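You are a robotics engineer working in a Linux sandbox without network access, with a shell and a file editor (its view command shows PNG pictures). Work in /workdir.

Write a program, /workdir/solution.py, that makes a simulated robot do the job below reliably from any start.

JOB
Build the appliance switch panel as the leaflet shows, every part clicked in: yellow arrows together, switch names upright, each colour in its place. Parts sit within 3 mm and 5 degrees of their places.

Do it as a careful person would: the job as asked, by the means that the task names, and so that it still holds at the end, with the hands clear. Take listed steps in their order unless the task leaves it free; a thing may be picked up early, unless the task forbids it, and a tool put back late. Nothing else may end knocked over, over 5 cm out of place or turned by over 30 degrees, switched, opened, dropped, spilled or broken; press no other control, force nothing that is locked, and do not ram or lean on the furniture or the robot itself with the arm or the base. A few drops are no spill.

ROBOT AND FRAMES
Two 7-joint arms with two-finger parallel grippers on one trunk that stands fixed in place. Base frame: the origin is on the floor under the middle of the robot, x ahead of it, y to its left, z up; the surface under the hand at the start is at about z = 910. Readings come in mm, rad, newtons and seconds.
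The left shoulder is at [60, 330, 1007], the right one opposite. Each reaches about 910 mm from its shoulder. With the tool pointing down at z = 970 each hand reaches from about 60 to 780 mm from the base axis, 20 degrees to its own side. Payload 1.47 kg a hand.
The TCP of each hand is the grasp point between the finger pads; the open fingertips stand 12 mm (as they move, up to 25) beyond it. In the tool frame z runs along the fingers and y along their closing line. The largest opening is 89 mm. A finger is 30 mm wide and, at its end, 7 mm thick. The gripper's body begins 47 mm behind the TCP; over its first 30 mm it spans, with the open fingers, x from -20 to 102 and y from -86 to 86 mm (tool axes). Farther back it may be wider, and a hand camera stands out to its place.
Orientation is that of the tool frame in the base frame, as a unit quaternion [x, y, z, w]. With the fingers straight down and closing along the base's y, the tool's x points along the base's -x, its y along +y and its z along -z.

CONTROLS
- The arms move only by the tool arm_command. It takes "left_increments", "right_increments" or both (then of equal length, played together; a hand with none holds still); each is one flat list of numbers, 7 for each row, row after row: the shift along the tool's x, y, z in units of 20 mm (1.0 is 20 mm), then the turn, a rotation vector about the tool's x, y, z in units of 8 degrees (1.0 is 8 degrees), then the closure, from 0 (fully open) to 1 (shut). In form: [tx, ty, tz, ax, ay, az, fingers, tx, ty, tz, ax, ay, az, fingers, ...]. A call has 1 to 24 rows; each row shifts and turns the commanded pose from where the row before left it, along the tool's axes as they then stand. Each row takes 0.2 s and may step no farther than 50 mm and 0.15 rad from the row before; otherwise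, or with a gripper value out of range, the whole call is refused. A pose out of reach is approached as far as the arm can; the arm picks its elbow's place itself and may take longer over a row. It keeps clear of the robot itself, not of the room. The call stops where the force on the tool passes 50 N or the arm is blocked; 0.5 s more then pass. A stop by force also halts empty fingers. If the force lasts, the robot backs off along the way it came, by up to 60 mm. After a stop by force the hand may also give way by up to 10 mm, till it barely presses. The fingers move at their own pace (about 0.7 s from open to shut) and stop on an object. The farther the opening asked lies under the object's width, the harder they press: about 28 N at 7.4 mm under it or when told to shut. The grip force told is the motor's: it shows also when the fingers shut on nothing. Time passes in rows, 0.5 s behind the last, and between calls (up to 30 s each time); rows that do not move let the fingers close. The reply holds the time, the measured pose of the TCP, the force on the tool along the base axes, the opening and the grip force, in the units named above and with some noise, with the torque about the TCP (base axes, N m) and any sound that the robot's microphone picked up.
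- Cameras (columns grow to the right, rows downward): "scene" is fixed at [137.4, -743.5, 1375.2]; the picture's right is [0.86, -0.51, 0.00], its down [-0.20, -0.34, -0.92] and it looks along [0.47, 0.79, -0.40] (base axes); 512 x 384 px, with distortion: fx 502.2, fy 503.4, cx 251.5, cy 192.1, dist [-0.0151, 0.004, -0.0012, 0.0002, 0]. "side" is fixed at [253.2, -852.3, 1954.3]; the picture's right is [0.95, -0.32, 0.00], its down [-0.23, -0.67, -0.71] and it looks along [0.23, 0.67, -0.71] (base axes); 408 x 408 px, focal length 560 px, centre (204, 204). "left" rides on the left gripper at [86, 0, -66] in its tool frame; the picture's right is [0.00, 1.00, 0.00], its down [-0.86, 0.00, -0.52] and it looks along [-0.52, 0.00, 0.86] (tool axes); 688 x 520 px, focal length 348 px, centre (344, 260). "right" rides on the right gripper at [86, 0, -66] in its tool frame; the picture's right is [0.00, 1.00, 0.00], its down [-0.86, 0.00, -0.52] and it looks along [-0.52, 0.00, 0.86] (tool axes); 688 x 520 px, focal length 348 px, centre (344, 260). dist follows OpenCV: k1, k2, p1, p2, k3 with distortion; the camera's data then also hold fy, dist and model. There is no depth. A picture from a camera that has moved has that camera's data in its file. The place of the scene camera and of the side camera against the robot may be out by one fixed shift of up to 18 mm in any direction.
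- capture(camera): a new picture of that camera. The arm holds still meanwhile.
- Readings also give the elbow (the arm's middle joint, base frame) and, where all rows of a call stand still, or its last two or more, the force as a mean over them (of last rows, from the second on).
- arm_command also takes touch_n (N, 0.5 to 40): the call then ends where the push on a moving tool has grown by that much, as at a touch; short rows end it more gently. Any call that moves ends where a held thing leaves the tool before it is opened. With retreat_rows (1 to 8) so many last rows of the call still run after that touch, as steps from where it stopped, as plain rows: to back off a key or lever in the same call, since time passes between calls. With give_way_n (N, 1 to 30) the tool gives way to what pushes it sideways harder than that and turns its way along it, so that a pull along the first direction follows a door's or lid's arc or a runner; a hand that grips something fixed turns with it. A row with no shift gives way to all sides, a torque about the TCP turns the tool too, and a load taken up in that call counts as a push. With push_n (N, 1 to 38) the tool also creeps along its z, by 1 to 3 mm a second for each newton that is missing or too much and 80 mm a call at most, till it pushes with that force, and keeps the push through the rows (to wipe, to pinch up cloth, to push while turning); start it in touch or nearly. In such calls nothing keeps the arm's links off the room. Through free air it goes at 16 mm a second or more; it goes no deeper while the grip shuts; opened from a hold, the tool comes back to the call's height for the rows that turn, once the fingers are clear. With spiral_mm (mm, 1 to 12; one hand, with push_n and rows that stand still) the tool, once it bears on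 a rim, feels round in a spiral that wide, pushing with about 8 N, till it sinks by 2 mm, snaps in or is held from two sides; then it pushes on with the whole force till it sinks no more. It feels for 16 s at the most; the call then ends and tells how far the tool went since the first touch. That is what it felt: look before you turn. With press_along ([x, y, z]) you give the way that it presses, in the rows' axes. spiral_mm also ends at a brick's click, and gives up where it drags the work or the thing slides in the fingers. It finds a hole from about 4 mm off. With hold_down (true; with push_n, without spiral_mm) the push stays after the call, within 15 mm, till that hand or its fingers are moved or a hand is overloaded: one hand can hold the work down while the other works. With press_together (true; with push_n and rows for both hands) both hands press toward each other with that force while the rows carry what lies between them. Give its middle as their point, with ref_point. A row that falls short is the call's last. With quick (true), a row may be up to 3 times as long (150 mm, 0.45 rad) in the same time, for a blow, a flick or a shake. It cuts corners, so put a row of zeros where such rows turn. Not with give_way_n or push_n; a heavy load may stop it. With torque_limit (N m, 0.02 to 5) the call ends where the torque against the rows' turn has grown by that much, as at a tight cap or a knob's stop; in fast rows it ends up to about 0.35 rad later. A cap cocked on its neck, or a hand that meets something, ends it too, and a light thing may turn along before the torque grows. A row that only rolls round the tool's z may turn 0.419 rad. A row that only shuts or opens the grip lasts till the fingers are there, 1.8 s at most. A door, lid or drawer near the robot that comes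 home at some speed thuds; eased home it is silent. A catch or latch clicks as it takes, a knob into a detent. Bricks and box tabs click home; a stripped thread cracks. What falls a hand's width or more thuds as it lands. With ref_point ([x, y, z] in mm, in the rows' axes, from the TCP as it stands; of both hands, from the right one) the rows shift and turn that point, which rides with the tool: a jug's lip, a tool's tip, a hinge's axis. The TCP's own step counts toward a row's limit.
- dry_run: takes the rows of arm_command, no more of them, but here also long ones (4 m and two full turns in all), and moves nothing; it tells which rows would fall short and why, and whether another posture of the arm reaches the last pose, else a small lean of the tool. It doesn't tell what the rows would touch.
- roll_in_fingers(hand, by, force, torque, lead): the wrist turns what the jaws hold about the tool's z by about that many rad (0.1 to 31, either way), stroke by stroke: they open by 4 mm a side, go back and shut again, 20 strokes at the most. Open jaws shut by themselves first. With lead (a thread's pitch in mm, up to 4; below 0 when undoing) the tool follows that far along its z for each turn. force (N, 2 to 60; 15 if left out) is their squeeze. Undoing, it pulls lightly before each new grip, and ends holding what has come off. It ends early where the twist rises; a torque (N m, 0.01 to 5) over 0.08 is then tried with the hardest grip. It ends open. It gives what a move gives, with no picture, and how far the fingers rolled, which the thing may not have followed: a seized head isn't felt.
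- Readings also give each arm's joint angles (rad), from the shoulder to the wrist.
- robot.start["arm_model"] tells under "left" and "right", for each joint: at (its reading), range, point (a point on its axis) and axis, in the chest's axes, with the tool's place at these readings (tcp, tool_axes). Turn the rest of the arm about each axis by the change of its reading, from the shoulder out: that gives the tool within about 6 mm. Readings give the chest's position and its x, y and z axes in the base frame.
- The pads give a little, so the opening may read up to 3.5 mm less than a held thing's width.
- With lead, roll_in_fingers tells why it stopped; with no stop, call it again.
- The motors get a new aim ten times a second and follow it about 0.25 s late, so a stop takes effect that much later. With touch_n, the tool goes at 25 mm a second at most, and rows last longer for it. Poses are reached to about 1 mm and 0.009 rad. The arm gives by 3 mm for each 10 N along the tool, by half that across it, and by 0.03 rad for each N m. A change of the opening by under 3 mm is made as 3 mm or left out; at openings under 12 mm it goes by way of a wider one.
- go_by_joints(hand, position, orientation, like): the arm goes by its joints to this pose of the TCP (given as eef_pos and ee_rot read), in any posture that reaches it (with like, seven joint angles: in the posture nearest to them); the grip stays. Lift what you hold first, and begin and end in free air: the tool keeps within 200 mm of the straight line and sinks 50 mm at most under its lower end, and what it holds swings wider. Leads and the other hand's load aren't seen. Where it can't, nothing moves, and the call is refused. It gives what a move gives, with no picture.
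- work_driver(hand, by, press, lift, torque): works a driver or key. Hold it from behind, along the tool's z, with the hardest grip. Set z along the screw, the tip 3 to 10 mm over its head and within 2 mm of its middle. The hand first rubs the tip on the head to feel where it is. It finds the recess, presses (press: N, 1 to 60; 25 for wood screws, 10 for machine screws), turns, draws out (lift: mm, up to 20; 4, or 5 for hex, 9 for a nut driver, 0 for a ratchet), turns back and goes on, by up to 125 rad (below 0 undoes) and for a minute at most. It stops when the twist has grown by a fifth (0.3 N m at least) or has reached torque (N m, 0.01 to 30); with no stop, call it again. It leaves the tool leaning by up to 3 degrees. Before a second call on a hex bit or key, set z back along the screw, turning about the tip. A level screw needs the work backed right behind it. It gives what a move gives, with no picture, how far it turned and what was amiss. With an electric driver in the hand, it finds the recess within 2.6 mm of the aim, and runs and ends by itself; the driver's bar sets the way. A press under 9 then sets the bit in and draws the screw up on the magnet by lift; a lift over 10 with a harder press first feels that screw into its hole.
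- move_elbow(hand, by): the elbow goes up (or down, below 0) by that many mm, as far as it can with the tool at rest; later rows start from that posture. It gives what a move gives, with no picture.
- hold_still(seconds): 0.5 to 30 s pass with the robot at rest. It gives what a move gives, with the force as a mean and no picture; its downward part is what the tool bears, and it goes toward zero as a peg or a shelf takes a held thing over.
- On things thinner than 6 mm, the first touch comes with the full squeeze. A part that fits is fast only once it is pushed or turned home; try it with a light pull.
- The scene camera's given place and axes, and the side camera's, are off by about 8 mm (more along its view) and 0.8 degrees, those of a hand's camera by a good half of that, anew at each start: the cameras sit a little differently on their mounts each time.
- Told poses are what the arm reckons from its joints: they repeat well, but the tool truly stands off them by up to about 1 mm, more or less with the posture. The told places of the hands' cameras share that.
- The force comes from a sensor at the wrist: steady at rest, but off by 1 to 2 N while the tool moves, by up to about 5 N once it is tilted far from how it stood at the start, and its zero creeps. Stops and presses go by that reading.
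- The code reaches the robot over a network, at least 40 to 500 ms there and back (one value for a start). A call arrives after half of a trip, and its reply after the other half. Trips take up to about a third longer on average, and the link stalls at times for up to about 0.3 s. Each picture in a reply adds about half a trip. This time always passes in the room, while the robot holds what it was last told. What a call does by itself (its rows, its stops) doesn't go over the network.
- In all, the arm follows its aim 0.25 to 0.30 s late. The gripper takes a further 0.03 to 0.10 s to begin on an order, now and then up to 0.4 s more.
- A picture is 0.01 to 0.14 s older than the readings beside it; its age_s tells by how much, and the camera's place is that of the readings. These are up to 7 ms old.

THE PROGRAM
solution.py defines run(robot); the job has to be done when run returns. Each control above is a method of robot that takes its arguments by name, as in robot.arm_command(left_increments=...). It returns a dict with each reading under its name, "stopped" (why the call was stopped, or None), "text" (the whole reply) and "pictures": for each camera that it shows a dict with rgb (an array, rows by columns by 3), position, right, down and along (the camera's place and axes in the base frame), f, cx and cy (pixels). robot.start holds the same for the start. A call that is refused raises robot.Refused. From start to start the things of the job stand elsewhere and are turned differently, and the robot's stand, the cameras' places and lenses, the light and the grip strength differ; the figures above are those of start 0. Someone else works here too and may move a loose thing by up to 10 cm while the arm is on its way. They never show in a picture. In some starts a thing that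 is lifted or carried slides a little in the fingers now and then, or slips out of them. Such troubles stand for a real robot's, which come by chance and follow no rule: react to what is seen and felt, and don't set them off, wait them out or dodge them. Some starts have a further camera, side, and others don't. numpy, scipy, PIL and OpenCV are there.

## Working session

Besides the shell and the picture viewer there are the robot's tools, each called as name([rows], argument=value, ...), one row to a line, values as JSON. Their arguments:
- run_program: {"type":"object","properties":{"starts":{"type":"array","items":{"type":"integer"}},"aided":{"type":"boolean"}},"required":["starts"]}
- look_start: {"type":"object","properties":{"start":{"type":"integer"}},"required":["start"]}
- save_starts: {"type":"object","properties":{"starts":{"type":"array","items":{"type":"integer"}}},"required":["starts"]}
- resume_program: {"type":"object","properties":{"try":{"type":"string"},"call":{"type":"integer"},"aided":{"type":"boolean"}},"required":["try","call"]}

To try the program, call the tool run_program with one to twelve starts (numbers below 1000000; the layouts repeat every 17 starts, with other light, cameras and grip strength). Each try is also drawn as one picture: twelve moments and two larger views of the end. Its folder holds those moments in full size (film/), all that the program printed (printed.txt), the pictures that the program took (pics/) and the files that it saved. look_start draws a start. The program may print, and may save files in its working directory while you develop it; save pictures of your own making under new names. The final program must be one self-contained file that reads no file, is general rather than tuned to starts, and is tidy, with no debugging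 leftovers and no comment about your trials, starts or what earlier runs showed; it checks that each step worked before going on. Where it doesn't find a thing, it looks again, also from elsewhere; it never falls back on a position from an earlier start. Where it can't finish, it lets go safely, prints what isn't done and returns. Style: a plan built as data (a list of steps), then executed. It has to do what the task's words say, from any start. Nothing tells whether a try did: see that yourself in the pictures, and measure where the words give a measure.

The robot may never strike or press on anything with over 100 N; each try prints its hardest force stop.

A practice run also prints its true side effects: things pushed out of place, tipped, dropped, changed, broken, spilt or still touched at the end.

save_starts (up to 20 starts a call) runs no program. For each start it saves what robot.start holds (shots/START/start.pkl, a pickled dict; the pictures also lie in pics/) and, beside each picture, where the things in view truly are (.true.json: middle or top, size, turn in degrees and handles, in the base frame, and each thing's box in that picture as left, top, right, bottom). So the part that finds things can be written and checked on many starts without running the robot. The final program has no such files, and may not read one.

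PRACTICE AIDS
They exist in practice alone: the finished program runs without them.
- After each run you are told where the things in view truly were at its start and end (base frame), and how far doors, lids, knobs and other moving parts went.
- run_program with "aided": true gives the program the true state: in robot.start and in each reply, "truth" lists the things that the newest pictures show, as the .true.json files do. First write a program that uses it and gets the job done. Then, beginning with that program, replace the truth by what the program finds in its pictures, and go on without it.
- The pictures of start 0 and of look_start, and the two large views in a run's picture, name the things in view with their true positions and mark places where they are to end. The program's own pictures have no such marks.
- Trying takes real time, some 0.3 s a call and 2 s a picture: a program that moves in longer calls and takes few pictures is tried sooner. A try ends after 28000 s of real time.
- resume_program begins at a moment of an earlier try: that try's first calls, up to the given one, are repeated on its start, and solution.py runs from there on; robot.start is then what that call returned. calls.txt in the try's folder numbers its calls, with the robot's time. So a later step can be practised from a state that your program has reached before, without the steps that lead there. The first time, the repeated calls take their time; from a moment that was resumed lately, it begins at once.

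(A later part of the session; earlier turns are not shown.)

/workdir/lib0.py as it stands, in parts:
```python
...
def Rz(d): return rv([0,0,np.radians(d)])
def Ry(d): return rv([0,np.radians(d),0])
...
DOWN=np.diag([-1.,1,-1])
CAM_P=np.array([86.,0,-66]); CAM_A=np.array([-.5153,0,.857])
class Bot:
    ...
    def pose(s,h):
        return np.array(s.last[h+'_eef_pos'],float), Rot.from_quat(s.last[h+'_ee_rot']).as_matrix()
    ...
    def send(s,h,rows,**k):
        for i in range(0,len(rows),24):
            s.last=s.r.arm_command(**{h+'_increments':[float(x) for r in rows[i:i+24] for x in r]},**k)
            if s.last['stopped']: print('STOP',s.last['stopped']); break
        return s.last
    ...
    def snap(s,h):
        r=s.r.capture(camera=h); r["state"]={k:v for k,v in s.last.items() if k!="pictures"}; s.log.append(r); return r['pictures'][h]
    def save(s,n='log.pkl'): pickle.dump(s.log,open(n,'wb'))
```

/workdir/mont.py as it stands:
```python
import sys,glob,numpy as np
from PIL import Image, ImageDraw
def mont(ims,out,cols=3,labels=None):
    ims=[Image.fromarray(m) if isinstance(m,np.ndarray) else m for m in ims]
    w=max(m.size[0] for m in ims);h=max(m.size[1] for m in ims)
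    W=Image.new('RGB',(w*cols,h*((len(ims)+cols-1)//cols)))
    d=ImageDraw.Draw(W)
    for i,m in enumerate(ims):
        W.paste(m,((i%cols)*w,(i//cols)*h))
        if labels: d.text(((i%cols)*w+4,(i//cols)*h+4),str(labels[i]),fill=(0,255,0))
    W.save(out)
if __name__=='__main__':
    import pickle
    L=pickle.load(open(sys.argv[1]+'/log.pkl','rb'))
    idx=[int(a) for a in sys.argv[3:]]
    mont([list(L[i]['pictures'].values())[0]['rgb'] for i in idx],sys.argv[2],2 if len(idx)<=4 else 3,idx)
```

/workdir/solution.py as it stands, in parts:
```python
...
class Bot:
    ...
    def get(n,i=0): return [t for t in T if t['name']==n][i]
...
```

View /workdir/v/a.png

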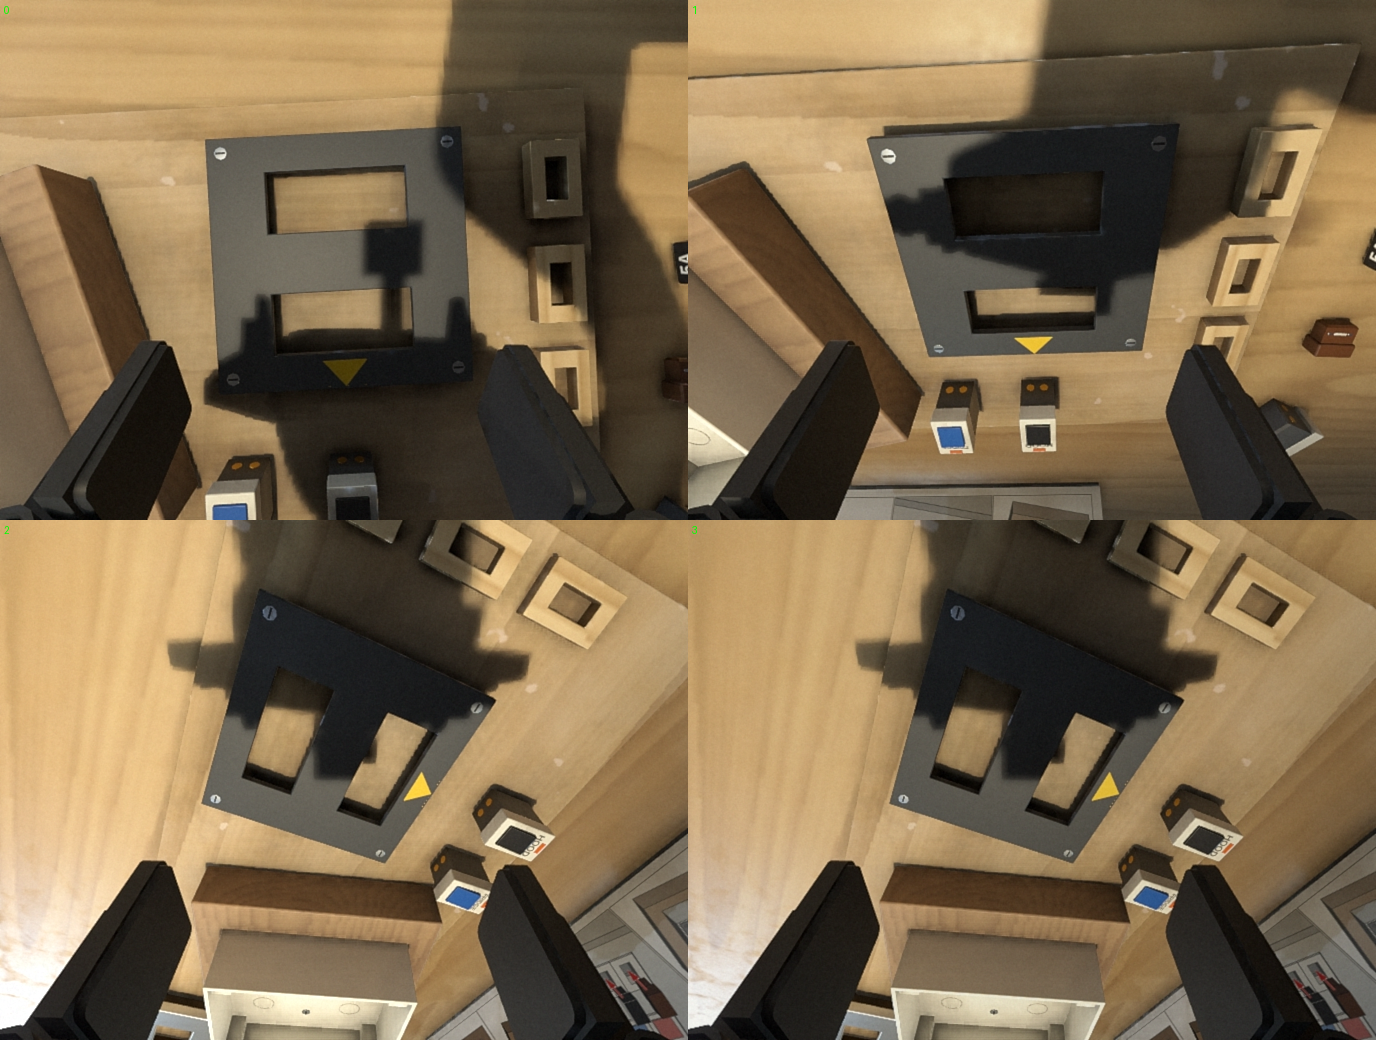

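View /workdir/v/b.png

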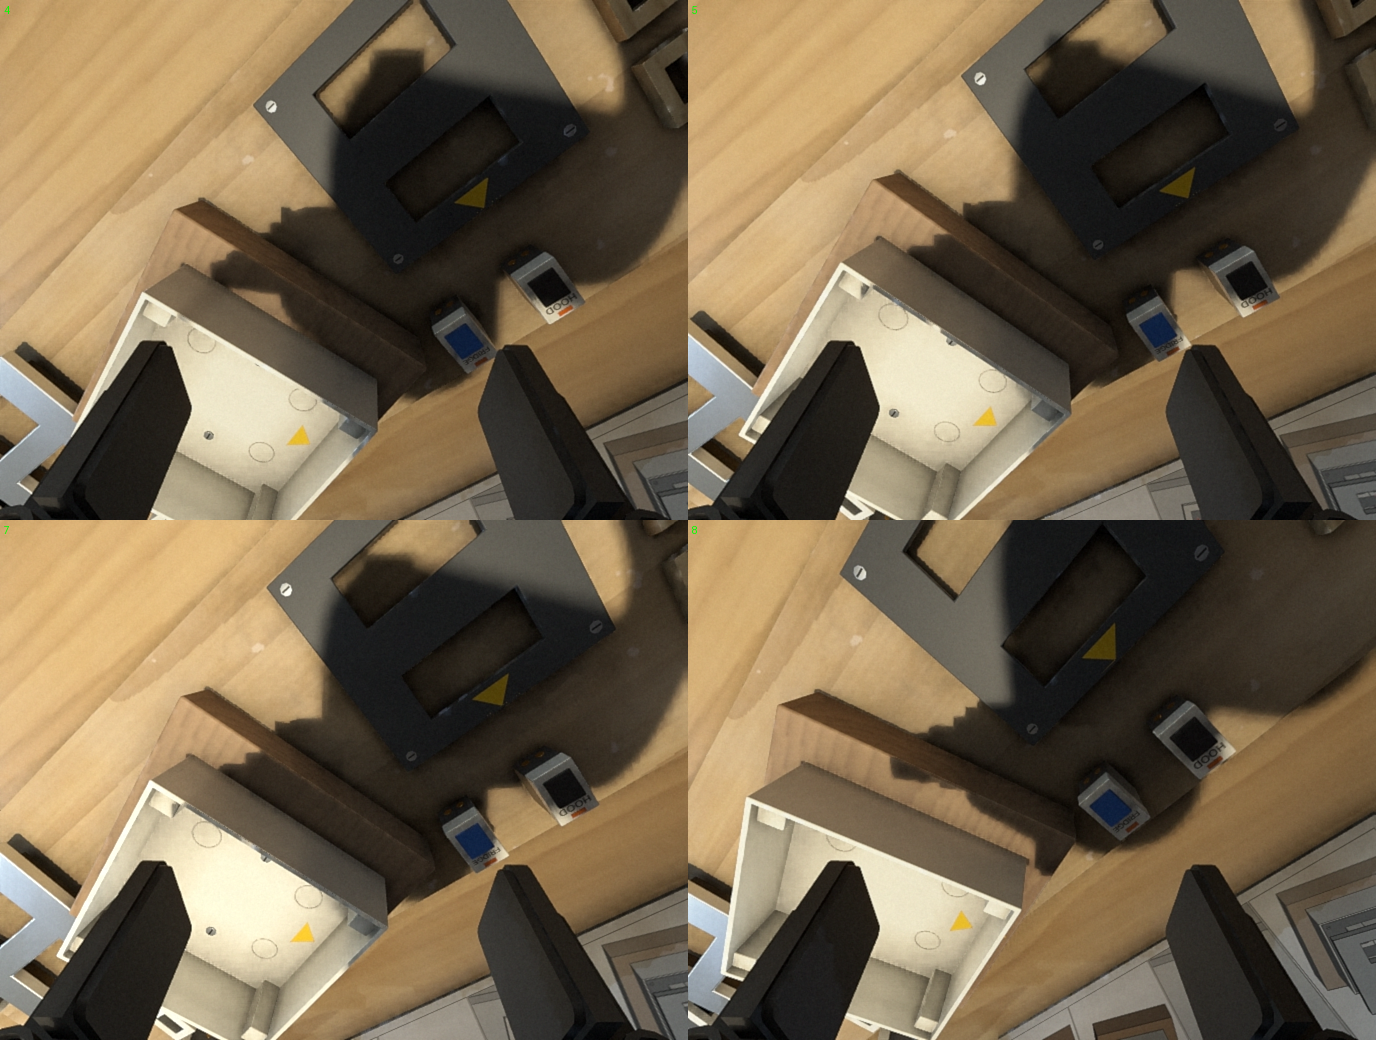

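View /workdir/runs/005_start8/film.png

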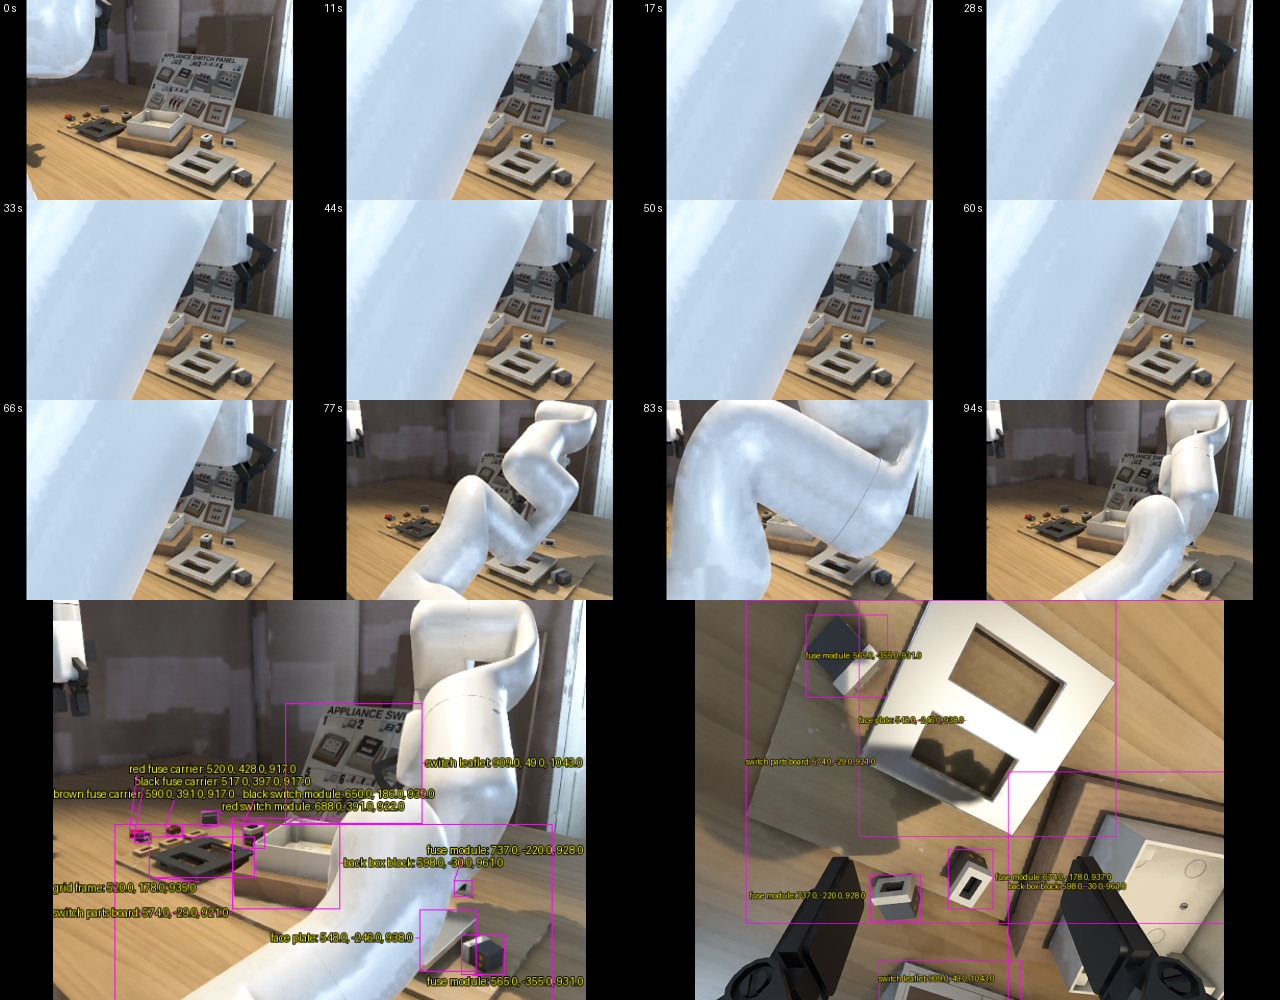

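```bash
cd /workdir; python3 -c "
import pickle,numpy as np
L=pickle.load(open('runs/005_start8/log.pkl','rb'))
for i,l in enumerate(L):
    h=list(l['pictures'])[0]; s=l['state']
    print(i,h,s[h+'_eef_pos'],s[h+'_joint angles'],s[h+'_elbow'])
for i in (0,2,3,4,9,18,20): print(i,[x for x in L[i]['state']['text'].split('\n') if not any(x.startswith(k) for k in ('left_','right_','chest','clock'))])
s=pickle.load(open('shots/8/start.pkl','rb'))
print(s['text']); print(s['arm_model'])
for k in range(17):
    s=pickle.load(open(f'shots/{k}/start.pkl','rb'));print(k,s['left_joint angles'],s['right_joint angles'],s['chest position'],s['arm_model']['left']['point'][0],[ (c,p['rgb'].shape,p['f'],p.get('dist')) for c,p in s['pictures'].items() if c in('left','right')])
"
```

```text
0 left [559.1, 177.5, 1034.9] [0.234, 1.11, -0.396, 0.103, 0.538, 2.464, -2.855] [340.9, 284.1, 1094.0]
1 left [502.5, 177.0, 1040.2] [0.581, -0.038, -0.244, 1.873, -0.007, 1.306, -2.801] [99.8, 319.1, 1302.2]
2 left [514.9, 194.5, 1069.9] [2.705, -1.597, -0.644, 1.625, -1.539, 2.498, -3.058] [340.1, 426.0, 1041.0]
3 left [514.9, 194.5, 1069.9] [2.705, -1.597, -0.644, 1.625, -1.539, 2.498, -3.058] [340.1, 426.0, 1041.0]
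4 left [565.2, 101.8, 1083.4] [3.067, -0.956, -1.63, 0.754, -0.965, 2.183, -2.986] [304.9, 296.2, 1173.1]
5 left [565.7, 89.2, 1084.7] [3.067, -0.951, -1.625, 0.778, -0.96, 2.147, -2.897] [304.0, 295.9, 1174.9]
6 left [566.3, 84.9, 1085.3] [3.054, -0.951, -1.609, 0.805, -0.965, 2.126, -2.934] [303.1, 299.1, 1176.1]
7 left [568.9, 87.4, 1083.0] [3.067, -0.956, -1.623, 0.782, -0.969, 2.135, -2.929] [304.0, 296.0, 1174.1]
8 left [598.4, 114.9, 1076.1] [3.056, -1.243, -0.977, 0.84, -1.635, 2.337, -3.065] [331.0, 310.1, 1129.0]
9 left [609.3, 142.4, 1069.9] [3.033, -1.23, -1.009, 0.78, -1.627, 2.342, -3.06] [329.9, 315.0, 1131.1]
10 left [609.3, 145.5, 1068.2] [3.018, -1.237, -1.005, 0.801, -1.623, 2.344, -3.063] [330.8, 318.9, 1129.0]
11 left [608.5, 147.7, 1069.0] [2.998, -1.246, -0.997, 0.831, -1.614, 2.34, -3.061] [332.1, 325.0, 1128.1]
12 left [688.8, 389.8, 997.6] [2.491, -1.422, -1.028, 1.056, -1.716, 2.117, -2.737] [315.0, 467.0, 1077.0]
13 left [556.2, 396.6, 972.1] [2.494, -1.497, -0.986, 1.042, -1.489, 2.601, -2.552] [318.1, 470.0, 1057.0]
14 left [541.9, 395.7, 1067.2] [2.487, -1.349, -0.873, 1.096, -1.513, 2.662, -3.058] [305.0, 466.9, 1104.0]
15 left [540.5, 395.9, 1068.2] [2.489, -1.347, -0.873, 1.089, -1.506, 2.665, -3.058] [305.1, 466.7, 1104.9]
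16 left [523.6, 398.0, 1031.3] [2.232, -1.707, -0.67, 1.752, -1.56, 2.487, -2.353] [267.0, 543.0, 1007.9]
17 right [571.4, -254.7, 1065.4] [3.054, -0.963, -2.18, 0.408, -0.609, 2.395, -2.768] [321.1, -309.0, 1148.9]
18 right [531.0, -245.7, 1043.8] [1.899, -0.522, -1.415, 1.798, -0.517, 1.447, -2.564] [154.1, -444.8, 1264.8]
19 right [541.5, -259.5, 1070.0] [2.581, -1.585, -0.651, 1.581, -1.574, 2.491, -3.061] [326.0, -459.0, 1044.9]
20 right [614.7, -235.7, 1068.2] [2.854, -1.234, -1.016, 0.826, -1.588, 2.398, -3.049] [329.0, -363.2, 1130.1]
21 right [614.8, -235.6, 1069.0] [2.857, -1.23, -1.019, 0.82, -1.59, 2.398, -3.061] [328.8, -362.0, 1131.1]
0 ["left joints allow a turn about the tool's z of: [0.175, -5.934]"]
2 ['left hand out of reach, approached as far as the arm can: row 1 (row 1: joint 7 at its end (1 is at the shoulder); short by 6.0 mm and 0.122 rad)', "left joints allow a turn about the tool's z of: [0.0, -6.109]"]
3 ['left hand out of reach, approached as far as the arm can: row 1 (row 1: joint 7 at its end (1 is at the shoulder); short by 3.0 mm and 0.14 rad)', "left joints allow a turn about the tool's z of: [0.0, -6.109]"]
4 ['left hand out of reach, approached as far as the arm can: row 1 (row 1: joint 1 at its end (1 is at the shoulder); short by 25.0 mm and 0.122 rad)', "left joints allow a turn about the tool's z of: [0.0, -5.934]"]
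9 ['left hand out of reach, approached as far as the arm can: row 1 (row 1: joint 1, 7 at its end (1 is at the shoulder); short by 24.0 mm and 0.07 rad)', "left joints allow a turn about the tool's z of: [0.0, -6.109]"]
18 ["right joints allow a turn about the tool's z of: [5.934, -0.873]", 'stops so far: 1']
20 ['right hand out of reach, approached as far as the arm can: row 1 (row 1: joint 7 at its end (1 is at the shoulder); short by 26.0 mm and 0.122 rad)', "right joints allow a turn about the tool's z of: [6.109, 0.0]", 'stops so far: 1']
clock: 0.0
left_eef_pos: [347.4, 181.3, 1201.4]
left_ee_rot: [0.0, 1.0, 0.001, 0.0]
left_force: [0.0, 0.0, 0.0]
left_moment: [0.0, 0.0, 0.0]
left_opening: 89.0
left_grip_force: 0.0
left_joint angles: [1.208, -0.489, -0.466, 1.751, -0.222, 1.829, -2.409]
left_elbow: [47.9, 427.8, 1288.1]
right_eef_pos: [300.3, -111.4, 1262.7]
right_ee_rot: [0.0, 1.0, -0.001, 0.0]
right_force: [0.0, 0.0, 0.0]
right_moment: [0.0, 0.0, 0.0]
right_opening: 89.0
right_grip_force: 0.1
right_joint angles: [0.719, -0.293, 0.014, 1.457, 0.003, 1.979, -2.409]
right_elbow: [33.9, -352.1, 1303.1]
chest position: [-0.0, 0.1, 1006.9]
chest axes: [[1.0, -0.0002, 0.0], [0.0002, 1.0, 0.0], [0.0, 0.0, 1.0]]
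{'left': {'at': [1.20794, -0.48939, -0.4653, 1.75091, -0.22096, 1.82928, -2.40786], 'range': [[-3.05433, 3.05433], [-2.02458, 2.05949], [-3.05433, 3.05433], [-0.05236, 3.15905], [-3.05433, 3.05433], [-1.65806, 3.10669], [-3.05433, 3.05433]], 'point': [[60.0, 330.0, 0.0], [60.0, 330.0, 0.0], [11.1, 458.8, 258.6], [47.8, 428.4, 280.7], [290.7, 232.1, 441.2], [290.7, 232.1, 441.2], [347.2, 181.3, 344.2]], 'axis': [[0.0, 0.0, -1.0], [0.9349, 0.355, 0.0], [0.1669, -0.4394, -0.8826], [0.6949, 0.6875, -0.2109], [-0.718, 0.6476, -0.2552], [0.6695, 0.7428, 0.0011], [-0.0004, -0.0011, 1.0]], 'slides': [False, False, False, False, False, False, False], 'tcp': [347.3, 181.5, 194.4], 'tool_axes': [[-1.0, -0.0003, -0.0004], [-0.0003, 1.0, 0.0011], [0.0004, 0.0011, -1.0]]}, 'right': {'at': [0.71855, -0.29322, 0.01396, 1.45683, 0.00384, 1.9792, -2.40873], 'range': [[-3.05433, 3.05433], [-2.02458, 2.05949], [-3.05433, 3.05433], [-0.05236, 3.15905], [-3.05433, 3.05433], [-1.65806, 3.10669], [-3.05433, 3.05433]], 'point': [[60.0, -330.0, 0.0], [60.0, -330.0, 0.0], [-3.8, -385.8, 280.5], [33.6, -352.1, 295.7], [244.1, -161.8, 502.5], [244.1, -161.8, 502.5], [300.5, -111.1, 405.4]], 'axis': [[0.0, 0.0, 1.0], [-0.6582, 0.7528, 0.0], [-0.2176, -0.1903, 0.9573], [-0.6683, 0.7439, -0.0041], [0.682, 0.6148, 0.3961], [-0.6694, 0.7429, -0.0006], [-0.0004, -0.0012, -1.0]], 'slides': [False, False, False, False, False, False, False], 'tcp': [300.5, -111.3, 255.6], 'tool_axes': [[-1.0, -0.0006, 0.0004], [-0.0006, 1.0, -0.0012], [-0.0004, -0.0012, -1.0]]}}
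0 [0.864, -0.276, -0.227, 1.597, -0.063, 1.812, -2.512] [1.148, -0.424, -0.433, 1.717, -0.178, 1.808, -2.435] [-0.1, 0.3, 1006.9] [60.0, 330.0, 0.0] [('right', (520, 688, 3), 347.5, None), ('left', (520, 688, 3), 347.5, None)]
1 [0.686, -0.234, 0.049, 1.356, 0.012, 2.019, -2.402] [1.194, -0.487, -0.459, 1.77, -0.216, 1.812, -2.41] [-0.1, 0.1, 1007.0] [60.0, 330.0, 0.0] [('right', (520, 688, 3), 347.5, None), ('left', (520, 688, 3), 347.5, None)]
2 [1.108, -0.333, -0.414, 1.553, -0.14, 1.892, -2.47] [1.152, -0.525, -0.422, 1.684, -0.223, 1.936, -2.44] [-0.1, 0.0, 1006.9] [60.0, 330.0, 0.0] [('right', (520, 688, 3), 347.5, None), ('left', (520, 688, 3), 347.5, None)]
3 [0.908, -0.431, -0.298, 1.527, -0.138, 2.026, -2.569] [0.74, -0.197, -0.096, 1.587, -0.019, 1.754, -2.498] [0.1, 0.1, 1007.0] [60.0, 330.0, 0.0] [('right', (520, 688, 3), 347.5, None), ('left', (520, 688, 3), 347.5, None)]
4 [1.159, -0.712, -0.38, 1.723, -0.279, 2.08, -2.416] [0.775, -0.227, 0.073, 1.737, 0.017, 1.63, -2.293] [0.1, -0.0, 1007.1] [60.0, 330.0, 0.0] [('right', (520, 688, 3), 347.5, None), ('left', (520, 688, 3), 347.5, None)]
5 [1.182, -0.386, -0.456, 1.618, -0.171, 1.866, -2.44] [0.997, -0.276, -0.323, 1.609, -0.089, 1.794, -2.475] [0.1, -0.1, 1007.2] [60.0, 330.0, 0.0] [('right', (520, 688, 3), 347.5, None), ('left', (520, 688, 3), 347.5, None)]
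6 [1.087, -0.323, -0.405, 1.485, -0.133, 1.953, -2.492] [0.716, -0.18, 0.07, 1.368, 0.012, 1.955, -2.351] [0.1, -0.1, 1007.0] [60.0, 330.0, 0.0] [('right', (520, 688, 3), 347.5, None), ('left', (520, 688, 3), 347.5, None)]
7 [0.784, -0.333, -0.049, 1.456, -0.019, 2.016, -2.412] [0.691, -0.246, 0.045, 1.391, 0.016, 1.997, -2.398] [-0.1, -0.1, 1007.1] [60.0, 330.0, 0.0] [('right', (520, 688, 3), 347.5, None), ('left', (520, 688, 3), 347.5, None)]
8 [1.208, -0.489, -0.466, 1.751, -0.222, 1.829, -2.409] [0.719, -0.293, 0.014, 1.457, 0.003, 1.979, -2.409] [-0.0, 0.1, 1006.9] [60.0, 330.0, 0.0] [('right', (520, 688, 3), 347.5, None), ('left', (520, 688, 3), 347.5, None)]
9 [0.934, -0.232, -0.279, 1.501, -0.066, 1.864, -2.496] [1.114, -0.255, -0.426, 1.447, -0.11, 1.923, -2.478] [0.1, 0.3, 1007.1] [60.0, 330.0, 0.0] [('right', (520, 688, 3), 347.5, None), ('left', (520, 688, 3), 347.5, None)]
10 [1.112, -0.614, -0.387, 1.721, -0.241, 1.986, -2.45] [0.656, -0.15, 0.119, 1.285, 0.019, 2.007, -2.361] [-0.0, -0.0, 1006.9] [60.0, 330.0, 0.0] [('right', (520, 688, 3), 347.5, None), ('left', (520, 688, 3), 347.5, None)]
11 [1.26, -0.49, -0.475, 1.501, -0.248, 2.068, -2.429] [0.756, -0.269, 0.07, 1.78, 0.017, 1.628, -2.32] [-0.0, -0.1, 1006.9] [60.0, 330.0, 0.0] [('right', (520, 688, 3), 347.5, None), ('left', (520, 688, 3), 347.5, None)]
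12 [0.967, -0.363, -0.332, 1.489, -0.127, 1.993, -2.538] [0.691, -0.229, 0.059, 1.401, 0.016, 1.967, -2.381] [-0.1, -0.1, 1007.1] [60.0, 330.0, 0.0] [('right', (520, 688, 3), 347.5, None), ('left', (520, 688, 3), 347.5, None)]
13 [0.084, -0.339, -0.885, 1.583, -0.264, 1.77, 2.316] [1.641, -1.185, -0.52, 1.649, -0.81, 2.456, -2.398] [0.1, 0.1, 1007.1] [60.0, 330.0, 0.0] [('right', (520, 688, 3), 347.5, None), ('left', (520, 688, 3), 347.5, None)]
14 [1.047, -0.293, -0.38, 1.457, -0.115, 1.953, -2.503] [1.196, -0.372, -0.468, 1.574, -0.173, 1.897, -2.44] [-0.2, -0.1, 1007.1] [60.0, 330.0, 0.0] [('right', (520, 688, 3), 347.5, None), ('left', (520, 688, 3), 347.5, None)]
15 [0.798, -0.19, -0.183, 1.389, -0.037, 1.939, -2.538] [1.148, -0.506, -0.435, 1.838, -0.209, 1.766, -2.417] [0.0, 0.0, 1007.2] [60.0, 330.0, 0.0] [('right', (520, 688, 3), 347.5, None), ('left', (520, 688, 3), 347.5, None)]
16 [0.778, -0.218, -0.154, 1.517, -0.031, 1.838, -2.519] [1.101, -0.288, -0.41, 1.515, -0.119, 1.888, -2.471] [-0.1, -0.2, 1007.1] [60.0, 330.0, 0.0] [('right', (520, 688, 3), 347.5, None), ('left', (520, 688, 3), 347.5, None)]
```

```bash
cd /workdir; cat > k0.py <<'E'
import pickle,numpy as np
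from scipy.spatial.transform import Rotation as Rot
np.set_printoptions(precision=3,suppress=True,linewidth=160)
for st in (0,8,13):
  s=pickle.load(open(f'shots/{st}/start.pkl','rb'))
  for h in ('left','right'):
    m=s['arm_model'][h]
    R=np.eye(3);t=np.zeros(3)
    print(st,h)
    for i in range(7):
        a=np.array(m['axis'][i]);p=np.array(m['point'][i])
        if st==0: print(i+1,R@p+t,R@a)
        Ri=Rot.from_rotvec(a/np.linalg.norm(a)*(0-m['at'][i])).as_matrix()
        t=R@(p-Ri@p)+t;R=R@Ri
    print(R@np.array(m['tcp'])+t); print((R@np.array(m['tool_axes']).T).T.ravel())
E
python3 k0.py
```

```text
0 left
1 [ 60. 330.   0.] [ 0.  0. -1.]
2 [ 60. 330.   0.] [-0.  1.  0.]
3 [ 60.003 329.971 293.014] [ 0. -0. -1.]
4 [112.503 330.032 293.026] [-0.  1.  0.]
5 [ 35.047 329.999 635.486] [-0. -0. -1.]
6 [ 35.047 329.999 635.486] [0. 1. 0.]
7 [-40.94  329.998 732.455] [-0.  0. -1.]
[-40.921 329.987 882.255]
[-1. -0.  0.  0. -1. -0.  0. -0.  1.]
0 right
1 [  60. -330.    0.] [0. 0. 1.]
2 [  60. -330.    0.] [0. 1. 0.]
3 [  60.028 -329.96   292.983] [ 0. -0.  1.]
4 [ 112.548 -330.056  293.012] [ 0.  1. -0.]
5 [  35.031 -330.     635.481] [-0. -0.  1.]
6 [  35.031 -330.     635.481] [ 0.  1. -0.]
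7 [ -41.047 -329.989  732.506] [-0.  0.  1.]
[ -41.106 -329.93   882.306]
[-1.  0. -0. -0. -1.  0. -0.  0.  1.]
8 left
[-40.926 329.852 882.285]
[-1.  0.  0. -0. -1. -0.  0. -0.  1.]
8 right
[ -40.924 -329.96   882.296]
[-1.  0. -0. -0. -1. -0. -0. -0.  1.]
13 left
[-40.982 330.029 882.34 ]
[-1.  0. -0. -0. -1.  0. -0.  0.  1.]
13 right
[ -41.052 -330.145  882.302]
[-1. -0. -0.  0. -1. -0. -0. -0.  1.]
```

```bash
cd /workdir; cat > kin.py <<'E'
import numpy as np
from scipy.spatial.transform import Rotation as Rot
def unit(v): return v/np.maximum(np.linalg.norm(v,axis=-1,keepdims=True),1e-9)
def dot(a,b): return (a*b).sum(-1)
LO=np.array([-3.054,-2.024,-3.054,-.052,-3.054,-1.658,-3.054]); HI=np.array([3.054,2.059,3.054,3.159,3.054,3.106,3.054])
UP=np.array([52.5,0,293.]); FO=np.array([-77.5,0,342.5]); HA=np.array([-76,0,246.8])
def shoulder(h): return np.array([60,330 if h=='left' else -330,1007.])
def sg(h): return np.array([-1,1,-1,1,-1,1,-1.]) if h=='left' else np.ones(7)
def rz(a):
    c,s=np.cos(a),np.sin(a);z=0*c
    return np.stack([c,-s,z,s,c,z,z,z,z+1],-1).reshape(np.shape(a)+(3,3))
def ry(a):
    c,s=np.cos(a),np.sin(a);z=0*c
    return np.stack([c,z,s,z,z+1,z,-s,z,c],-1).reshape(np.shape(a)+(3,3))
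def fk(h,q):
    q=np.asarray(q)*sg(h)
    R3=rz(q[...,0])@ry(q[...,1])@rz(q[...,2]); E=shoulder(h)+R3@UP
    R4=R3@ry(q[...,3]); W=E+R4@FO
    R6=R4@rz(q[...,4])@ry(q[...,5])
    return W+R6@HA, R6@rz(q[...,6]+np.pi), E, W, R4, R6
def ik(h,p,R,swivel=0.,flip=1):
    S=shoulder(h); z=R[...,2]
    a,b=np.linalg.norm(UP),np.linalg.norm(FO); aa=np.arctan2(UP[0],UP[2]); bb=np.arctan2(-FO[0],FO[2])
    sw=np.asarray(swivel)[...,None]*(1 if h=='right' else -1); flip=np.asarray(flip)[...,None]
    W=p-HA[2]*z
    for it in range(14):
        d=np.linalg.norm(W-S,axis=-1,keepdims=True); u=(W-S)/d
        side=unit(np.cross([0,0,1.],u)); up=np.cross(u,side)
        n=np.cos(sw)*up-np.sin(sw)*side
        c=np.clip((a*a+d*d-b*b)/(2*a*d),-1,1)
        E=S+a*(c*u+np.sqrt(1-c*c)*n)
        y4=np.cross(n,u); f=unit(W-E)
        z5=np.cos(bb)*f+np.sin(bb)*np.cross(y4,f)
        y6=flip*unit(np.cross(z5,z)); x6=np.cross(y6,z)
        Wn=p-HA[2]*z-HA[0]*x6
        W=Wn if it==0 else .3*W+.7*Wn
    e=(E-S)/a; z3=np.cos(aa)*e-np.sin(aa)*np.cross(y4,e); x3=np.cross(y4,z3)
    ang=lambda u,v,ax: np.arctan2(dot(np.cross(u,v),ax),dot(u,v))
    Z=np.array([0,0,1.])
    out=[]
    for s in (1,-1):
        y2=s*unit(np.cross(Z,z3))
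        out.append(np.stack([np.arctan2(-y2[...,0],y2[...,1]),ang(Z,z3,y2),ang(y2,y4,z3),ang(z3,z5,y4),ang(y4,y6,z5),ang(z5,z,y6),ang(y6,-R[...,1],z)],-1))
    q=np.where((np.abs(out[0][...,[0,2]]).sum(-1)<np.abs(out[1][...,[0,2]]).sum(-1))[...,None],out[0],out[1])*sg(h)
    err=np.linalg.norm(fk(h,q)[0]-p,axis=-1)
    return q,err,d[...,0]
if __name__=='__main__':
    import pickle
    np.set_printoptions(precision=3,suppress=True,linewidth=160)
    for st in (0,8):
        s=pickle.load(open(f'shots/{st}/start.pkl','rb'))
        for h in('left','right'):
            q=np.array(s[h+'_joint angles']);p,R,E,W,_,_=fk(h,q);print(p,s[h+'_eef_pos'],E,s[h+'_elbow'],q)
            for sw in (0,.2,.4): print(sw,ik(h,p,R,sw))
E
python3 kin.py
```

```text
[ 367.241  134.935 1213.511] [367.4, 135.1, 1212.7] [  49.095  360.964 1302.851] [49.1, 361.0, 1303.0] [ 0.864 -0.276 -0.227  1.597 -0.063  1.812 -2.512]
0 (array([ 0.565, -0.267,  0.   ,  1.598,  0.   ,  1.81 , -2.577]), np.float64(2.49399488080602e-13), array(536.756))
0.2 (array([ 1.068, -0.294, -0.377,  1.596, -0.11 ,  1.817, -2.464]), np.float64(2.8942205658717205e-09), array(537.081))
0.4 (array([ 1.452, -0.362, -0.635,  1.59 , -0.22 ,  1.839, -2.352]), np.float64(1.1017947570947282e-08), array(538.043))
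[ 354.797 -165.772 1202.154] [354.9, -166.2, 1201.8] [  48.451 -409.357 1293.661] [48.0, -409.1, 1294.0] [ 1.148 -0.424 -0.433  1.717 -0.178  1.808 -2.435]
0 (array([ 0.508, -0.369,  0.   ,  1.722,  0.001,  1.787, -2.634]), np.float64(0.0), array(513.197))
0.2 (array([ 0.898, -0.388, -0.271,  1.72 , -0.103,  1.794, -2.518]), np.float64(7.94795336094188e-09), array(513.526))
0.4 (array([ 1.235, -0.442, -0.486,  1.715, -0.207,  1.815, -2.403]), np.float64(3.0446498897561414e-08), array(514.511))
[ 347.677  181.75  1201.189] [347.4, 181.3, 1201.4] [  47.903  428.337 1287.693] [47.9, 427.8, 1288.1] [ 1.208 -0.489 -0.466  1.751 -0.222  1.829 -2.409]
0 (array([ 0.477, -0.412, -0.   ,  1.759, -0.002,  1.794, -2.665]), np.float64(1.9065862296939058e-13), array(505.801))
0.2 (array([ 0.833, -0.429, -0.237,  1.757, -0.102,  1.802, -2.548]), np.float64(1.0800158966685961e-08), array(506.143))
0.4 (array([ 1.149, -0.476, -0.433,  1.752, -0.202,  1.823, -2.433]), np.float64(4.161330922219101e-08), array(507.129))
[ 300.589 -111.224 1262.449] [300.3, -111.4, 1262.7] [  33.655 -352.083 1302.675] [33.9, -352.1, 1303.1] [ 0.719 -0.293  0.014  1.457  0.003  1.979 -2.409]
0 (array([ 0.739, -0.293, -0.   ,  1.457, -0.001,  1.979, -2.404]), np.float64(4.108878867669137e-13), array(560.923))
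0.2 (array([ 1.165, -0.312, -0.293,  1.455, -0.098,  1.985, -2.296]), np.float64(3.81281160646418e-09), array(561.187))
0.4 (array([ 1.523, -0.362, -0.516,  1.451, -0.194,  2.003, -2.189]), np.float64(1.479811365055854e-08), array(561.954))
```

```bash
cd /workdir; sed '/^if __name__/,$d' kin.py > kin_.py; cat > lib1.py <<'E'
def best_q(h,p,R,verbose=False):
    sw=np.repeat(np.radians(np.arange(-30,61,5.)),2); fl=np.tile([1,-1],len(sw)//2)
    q,err,d=ik(h,np.tile(p,(len(sw),1)),np.tile(R,(len(sw),1,1)),sw,fl)
    m=np.minimum(q-LO,HI-q).min(-1)
    cost=np.abs(sw-.2)+np.maximum(0,.5-m)*4+100*(err>1)+100*(m<0)+(fl<0)*.3
    i=cost.argmin()
    return (q[i] if cost[i]<50 else None),d[i]
def go(s,h,p,R):
    p=np.array(p,float); q,d=best_q(h,p,R)
    if q is None: print('NO IK',h,p,d); return False
    t0=s.last['clock']
    try: s.last=s.r.go_by_joints(hand=h,position=[float(x) for x in p],orientation=[float(x) for x in Rot.from_matrix(R).as_quat()],like=[float(x) for x in q])
    except s.r.Refused as e: print('REFUSED',e); return False
    p1,R1=s.pose(h)
    print('go',h,np.round(p),'d %.0f'%d,'err',np.round(p1-p,1),np.round(np.degrees(Rot.from_matrix(R1@R.T).as_rotvec()),2),'dq',np.round(s.last[h+'_joint angles']-q,2),'q',np.round(q,2),'dt %.1f'%(s.last['clock']-t0),s.last['stopped'])
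    return True
Bot.go=go
def notes(r): return [x for x in r['text'].split('\n') if not any(x.startswith(k) for k in ('left_','right_','chest','clock','left joints','right joints'))]
def fingers(s,h,g):
    s.grip[h]=g; s.send(h,[[0]*6+[g]]*2); print('fingers',g,s.last[h+'_opening'],s.last[h+'_grip_force'],s.last['clock'],notes(s.last))
Bot.fingers=fingers
np.set_printoptions(precision=2,suppress=True,linewidth=200)
E
cat lib0.py kin_.py lib1.py > solution.py; cat >> solution.py <<'E'
def run(robot):
    b=Bot(robot)
    P=np.array([430,-60,1130.])
    b.go('right',P,Rz(-90)@DOWN)
    print(notes(b.last))
    # left camera looks along -y horizontally
    R=Rz(-90)@Ry(-59)@DOWN
    def camat(t,R,d): return np.array(t,float)-R@(CAM_P+CAM_A*d)
    R=R@Rz(180)
    R=Rz(90)@Ry(121)@DOWN
    R=Rz(-90)@Ry(-59)@DOWN
    b.go('left',camat(P+[0,0,50],R,260),R)
    b.snap('left')
    for g in (.25,.57,.72,1): b.fingers('right',g); b.snap('left'); b.snap('right')
    b.fingers('right',0)
    for yaw in (-135,-180,-270):
        b.go('right',P,Rz(yaw)@DOWN); b.snap('left')
        if yaw==-180:
            for g in (.57,1): b.fingers('right',g); b.snap('left')
            b.fingers('right',0)
    b.go('right',P,Rz(-180)@DOWN)
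    b.go('left',camat(P+[0,0,150],R,400),R); b.snap('left')
    b.go('right',P,Rz(-270)@DOWN); b.snap('left')
    b.save()
E
```

```text
(no output)
```

run_program(starts=[8])

```text
start 8: the program ran to its end; ended at 39 s after 32 calls; force stops 0; side effects: none; picture: runs/006_start8/film.png
truly, at the start (base frame, mm): back box block middle [598.0, -30.0, 961.0], turned -70.0 degrees; grid frame middle [520.0, 178.0, 935.0], turned -86.0 degrees; red switch module middle [688.0, 391.0, 922.0], turned -120.0 degrees; blue switch module middle [654.0, 126.0, 939.0], turned -86.0 degrees; black switch module middle [650.0, 186.0, 939.0], turned -86.0 degrees; fuse module middle [674.0, -178.0, 937.0], turned -86.0 degrees; fuse module middle [737.0, -220.0, 928.0], turned 4.0 degrees; fuse module middle [565.0, -355.0, 931.0], turned -106.0 degrees; face plate middle [548.0, -246.0, 938.0], turned -86.0 degrees; brown fuse carrier middle [590.0, 391.0, 917.0], turned 179.0 degrees; black fuse carrier middle [517.0, 397.0, 917.0], turned 100.0 degrees; red fuse carrier middle [520.0, 428.0, 917.0], turned -134.0 degrees; switch parts board middle [574.0, -29.0, 921.0], turned -86.0 degrees
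truly, at the end (base frame, mm): back box block middle [598.0, -30.0, 961.0], turned -70.0 degrees; grid frame middle [520.0, 178.0, 935.0], turned -86.0 degrees; red switch module middle [688.0, 391.0, 922.0], turned -120.0 degrees; blue switch module middle [654.0, 126.0, 939.0], turned -86.0 degrees; black switch module middle [650.0, 186.0, 939.0], turned -86.0 degrees; fuse module middle [674.0, -178.0, 937.0], turned -86.0 degrees; fuse module middle [737.0, -220.0, 928.0], turned 4.0 degrees; fuse module middle [565.0, -355.0, 931.0], turned -106.0 degrees; face plate middle [548.0, -246.0, 938.0], turned -86.0 degrees; brown fuse carrier middle [590.0, 391.0, 917.0], turned 179.0 degrees; black fuse carrier middle [517.0, 397.0, 917.0], turned 100.0 degrees; red fuse carrier middle [520.0, 428.0, 917.0], turned -134.0 degrees; switch parts board middle [574.0, -29.0, 921.0], turned -86.0 degrees
go right [ 430.  -60. 1130.] d 532 err [ 0.1 -0.1  0.2] [ 0.   -0.16  0.08] dq [-0.1   0.03  0.08 -0.    0.03 -0.   -0.02] q [ 1.91 -0.14 -1.18  1.62 -0.13  1.57 -0.84] dt 2.6 None
[]
go left [ 430.   99. 1220.] d 448 err [ 0.2 -0.  -0.1] [-0.08 -0.15 -0.1 ] dq [-0.02  0.    0.02 -0.    0.01  0.01 -0.01] q [ 0.48 -0.38 -0.31  2.02  0.92  1.35  1.6 ] dt 5.5 None
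fingers 0.25 66.9 0.2 9.7 []
fingers 0.57 38.1 0.0 11.7 []
fingers 0.72 25.0 0.1 13.7 []
fingers 1 0.0 22.6 16.1 []
fingers 0 89.0 0.1 18.5 []
go right [ 430.  -60. 1130.] d 532 err [0.  0.  0.1] [-0.15  0.06 -0.08] dq [ 0.05 -0.02 -0.04 -0.   -0.02  0.    0.02] q [ 1.91 -0.14 -1.18  1.62 -0.13  1.57 -0.05] dt 1.9 None
go right [ 430.  -60. 1130.] d 532 err [0.  0.4 0.3] [-0.11 -0.11  0.23] dq [-0.11  0.03  0.09 -0.    0.03 -0.   -0.03] q [ 1.91 -0.14 -1.18  1.62 -0.13  1.57  0.73] dt 2.1 None
fingers 0.57 38.4 0.1 24.3 []
fingers 1 0.0 22.5 26.2 []
fingers 0 89.0 0.1 28.5 []
go right [ 430.  -60. 1130.] d 532 err [ 0.2 -0.3  0. ] [ 0.    0.   -0.16] dq [-0.12  0.03  0.1  -0.    0.03 -0.   -0.02] q [ 1.91 -0.14 -1.18  1.62 -0.13  1.57  2.3 ] dt 2.7 None
go right [ 430.  -60. 1130.] d 532 err [ 0.  -0.6 -0.3] [-0.23  0.23  0.11] dq [-0.01  0.01  0.   -0.    0.01  0.   -0.01] q [ 1.91 -0.14 -1.18  1.62 -0.13  1.57  0.73] dt 3.0 None
go left [ 430.  239. 1320.] d 541 err [-0.2  0.7  0.3] [0.03 0.12 0.21] dq [ 0. -0. -0.  0. -0. -0.  0.] q [ 0.22 -0.22 -0.48  1.57  0.96  1.9   1.6 ] dt 1.6 None
go right [ 430.  -60. 1130.] d 532 err [0.  0.4 0.1] [ 0.   -0.16  0.16] dq [-0.13  0.03  0.11  0.    0.03 -0.   -0.03] q [ 1.91 -0.14 -1.18  1.62 -0.13  1.57  2.3 ] dt 3.0 None
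```

```bash
cd /workdir; python3 mont.py runs/006_start8 v/a.png 0 3 7 9 10 11 12 14 15; python3 mont.py runs/006_start8 v/b.png 2 4 6 8
```

```text
(no output)
```

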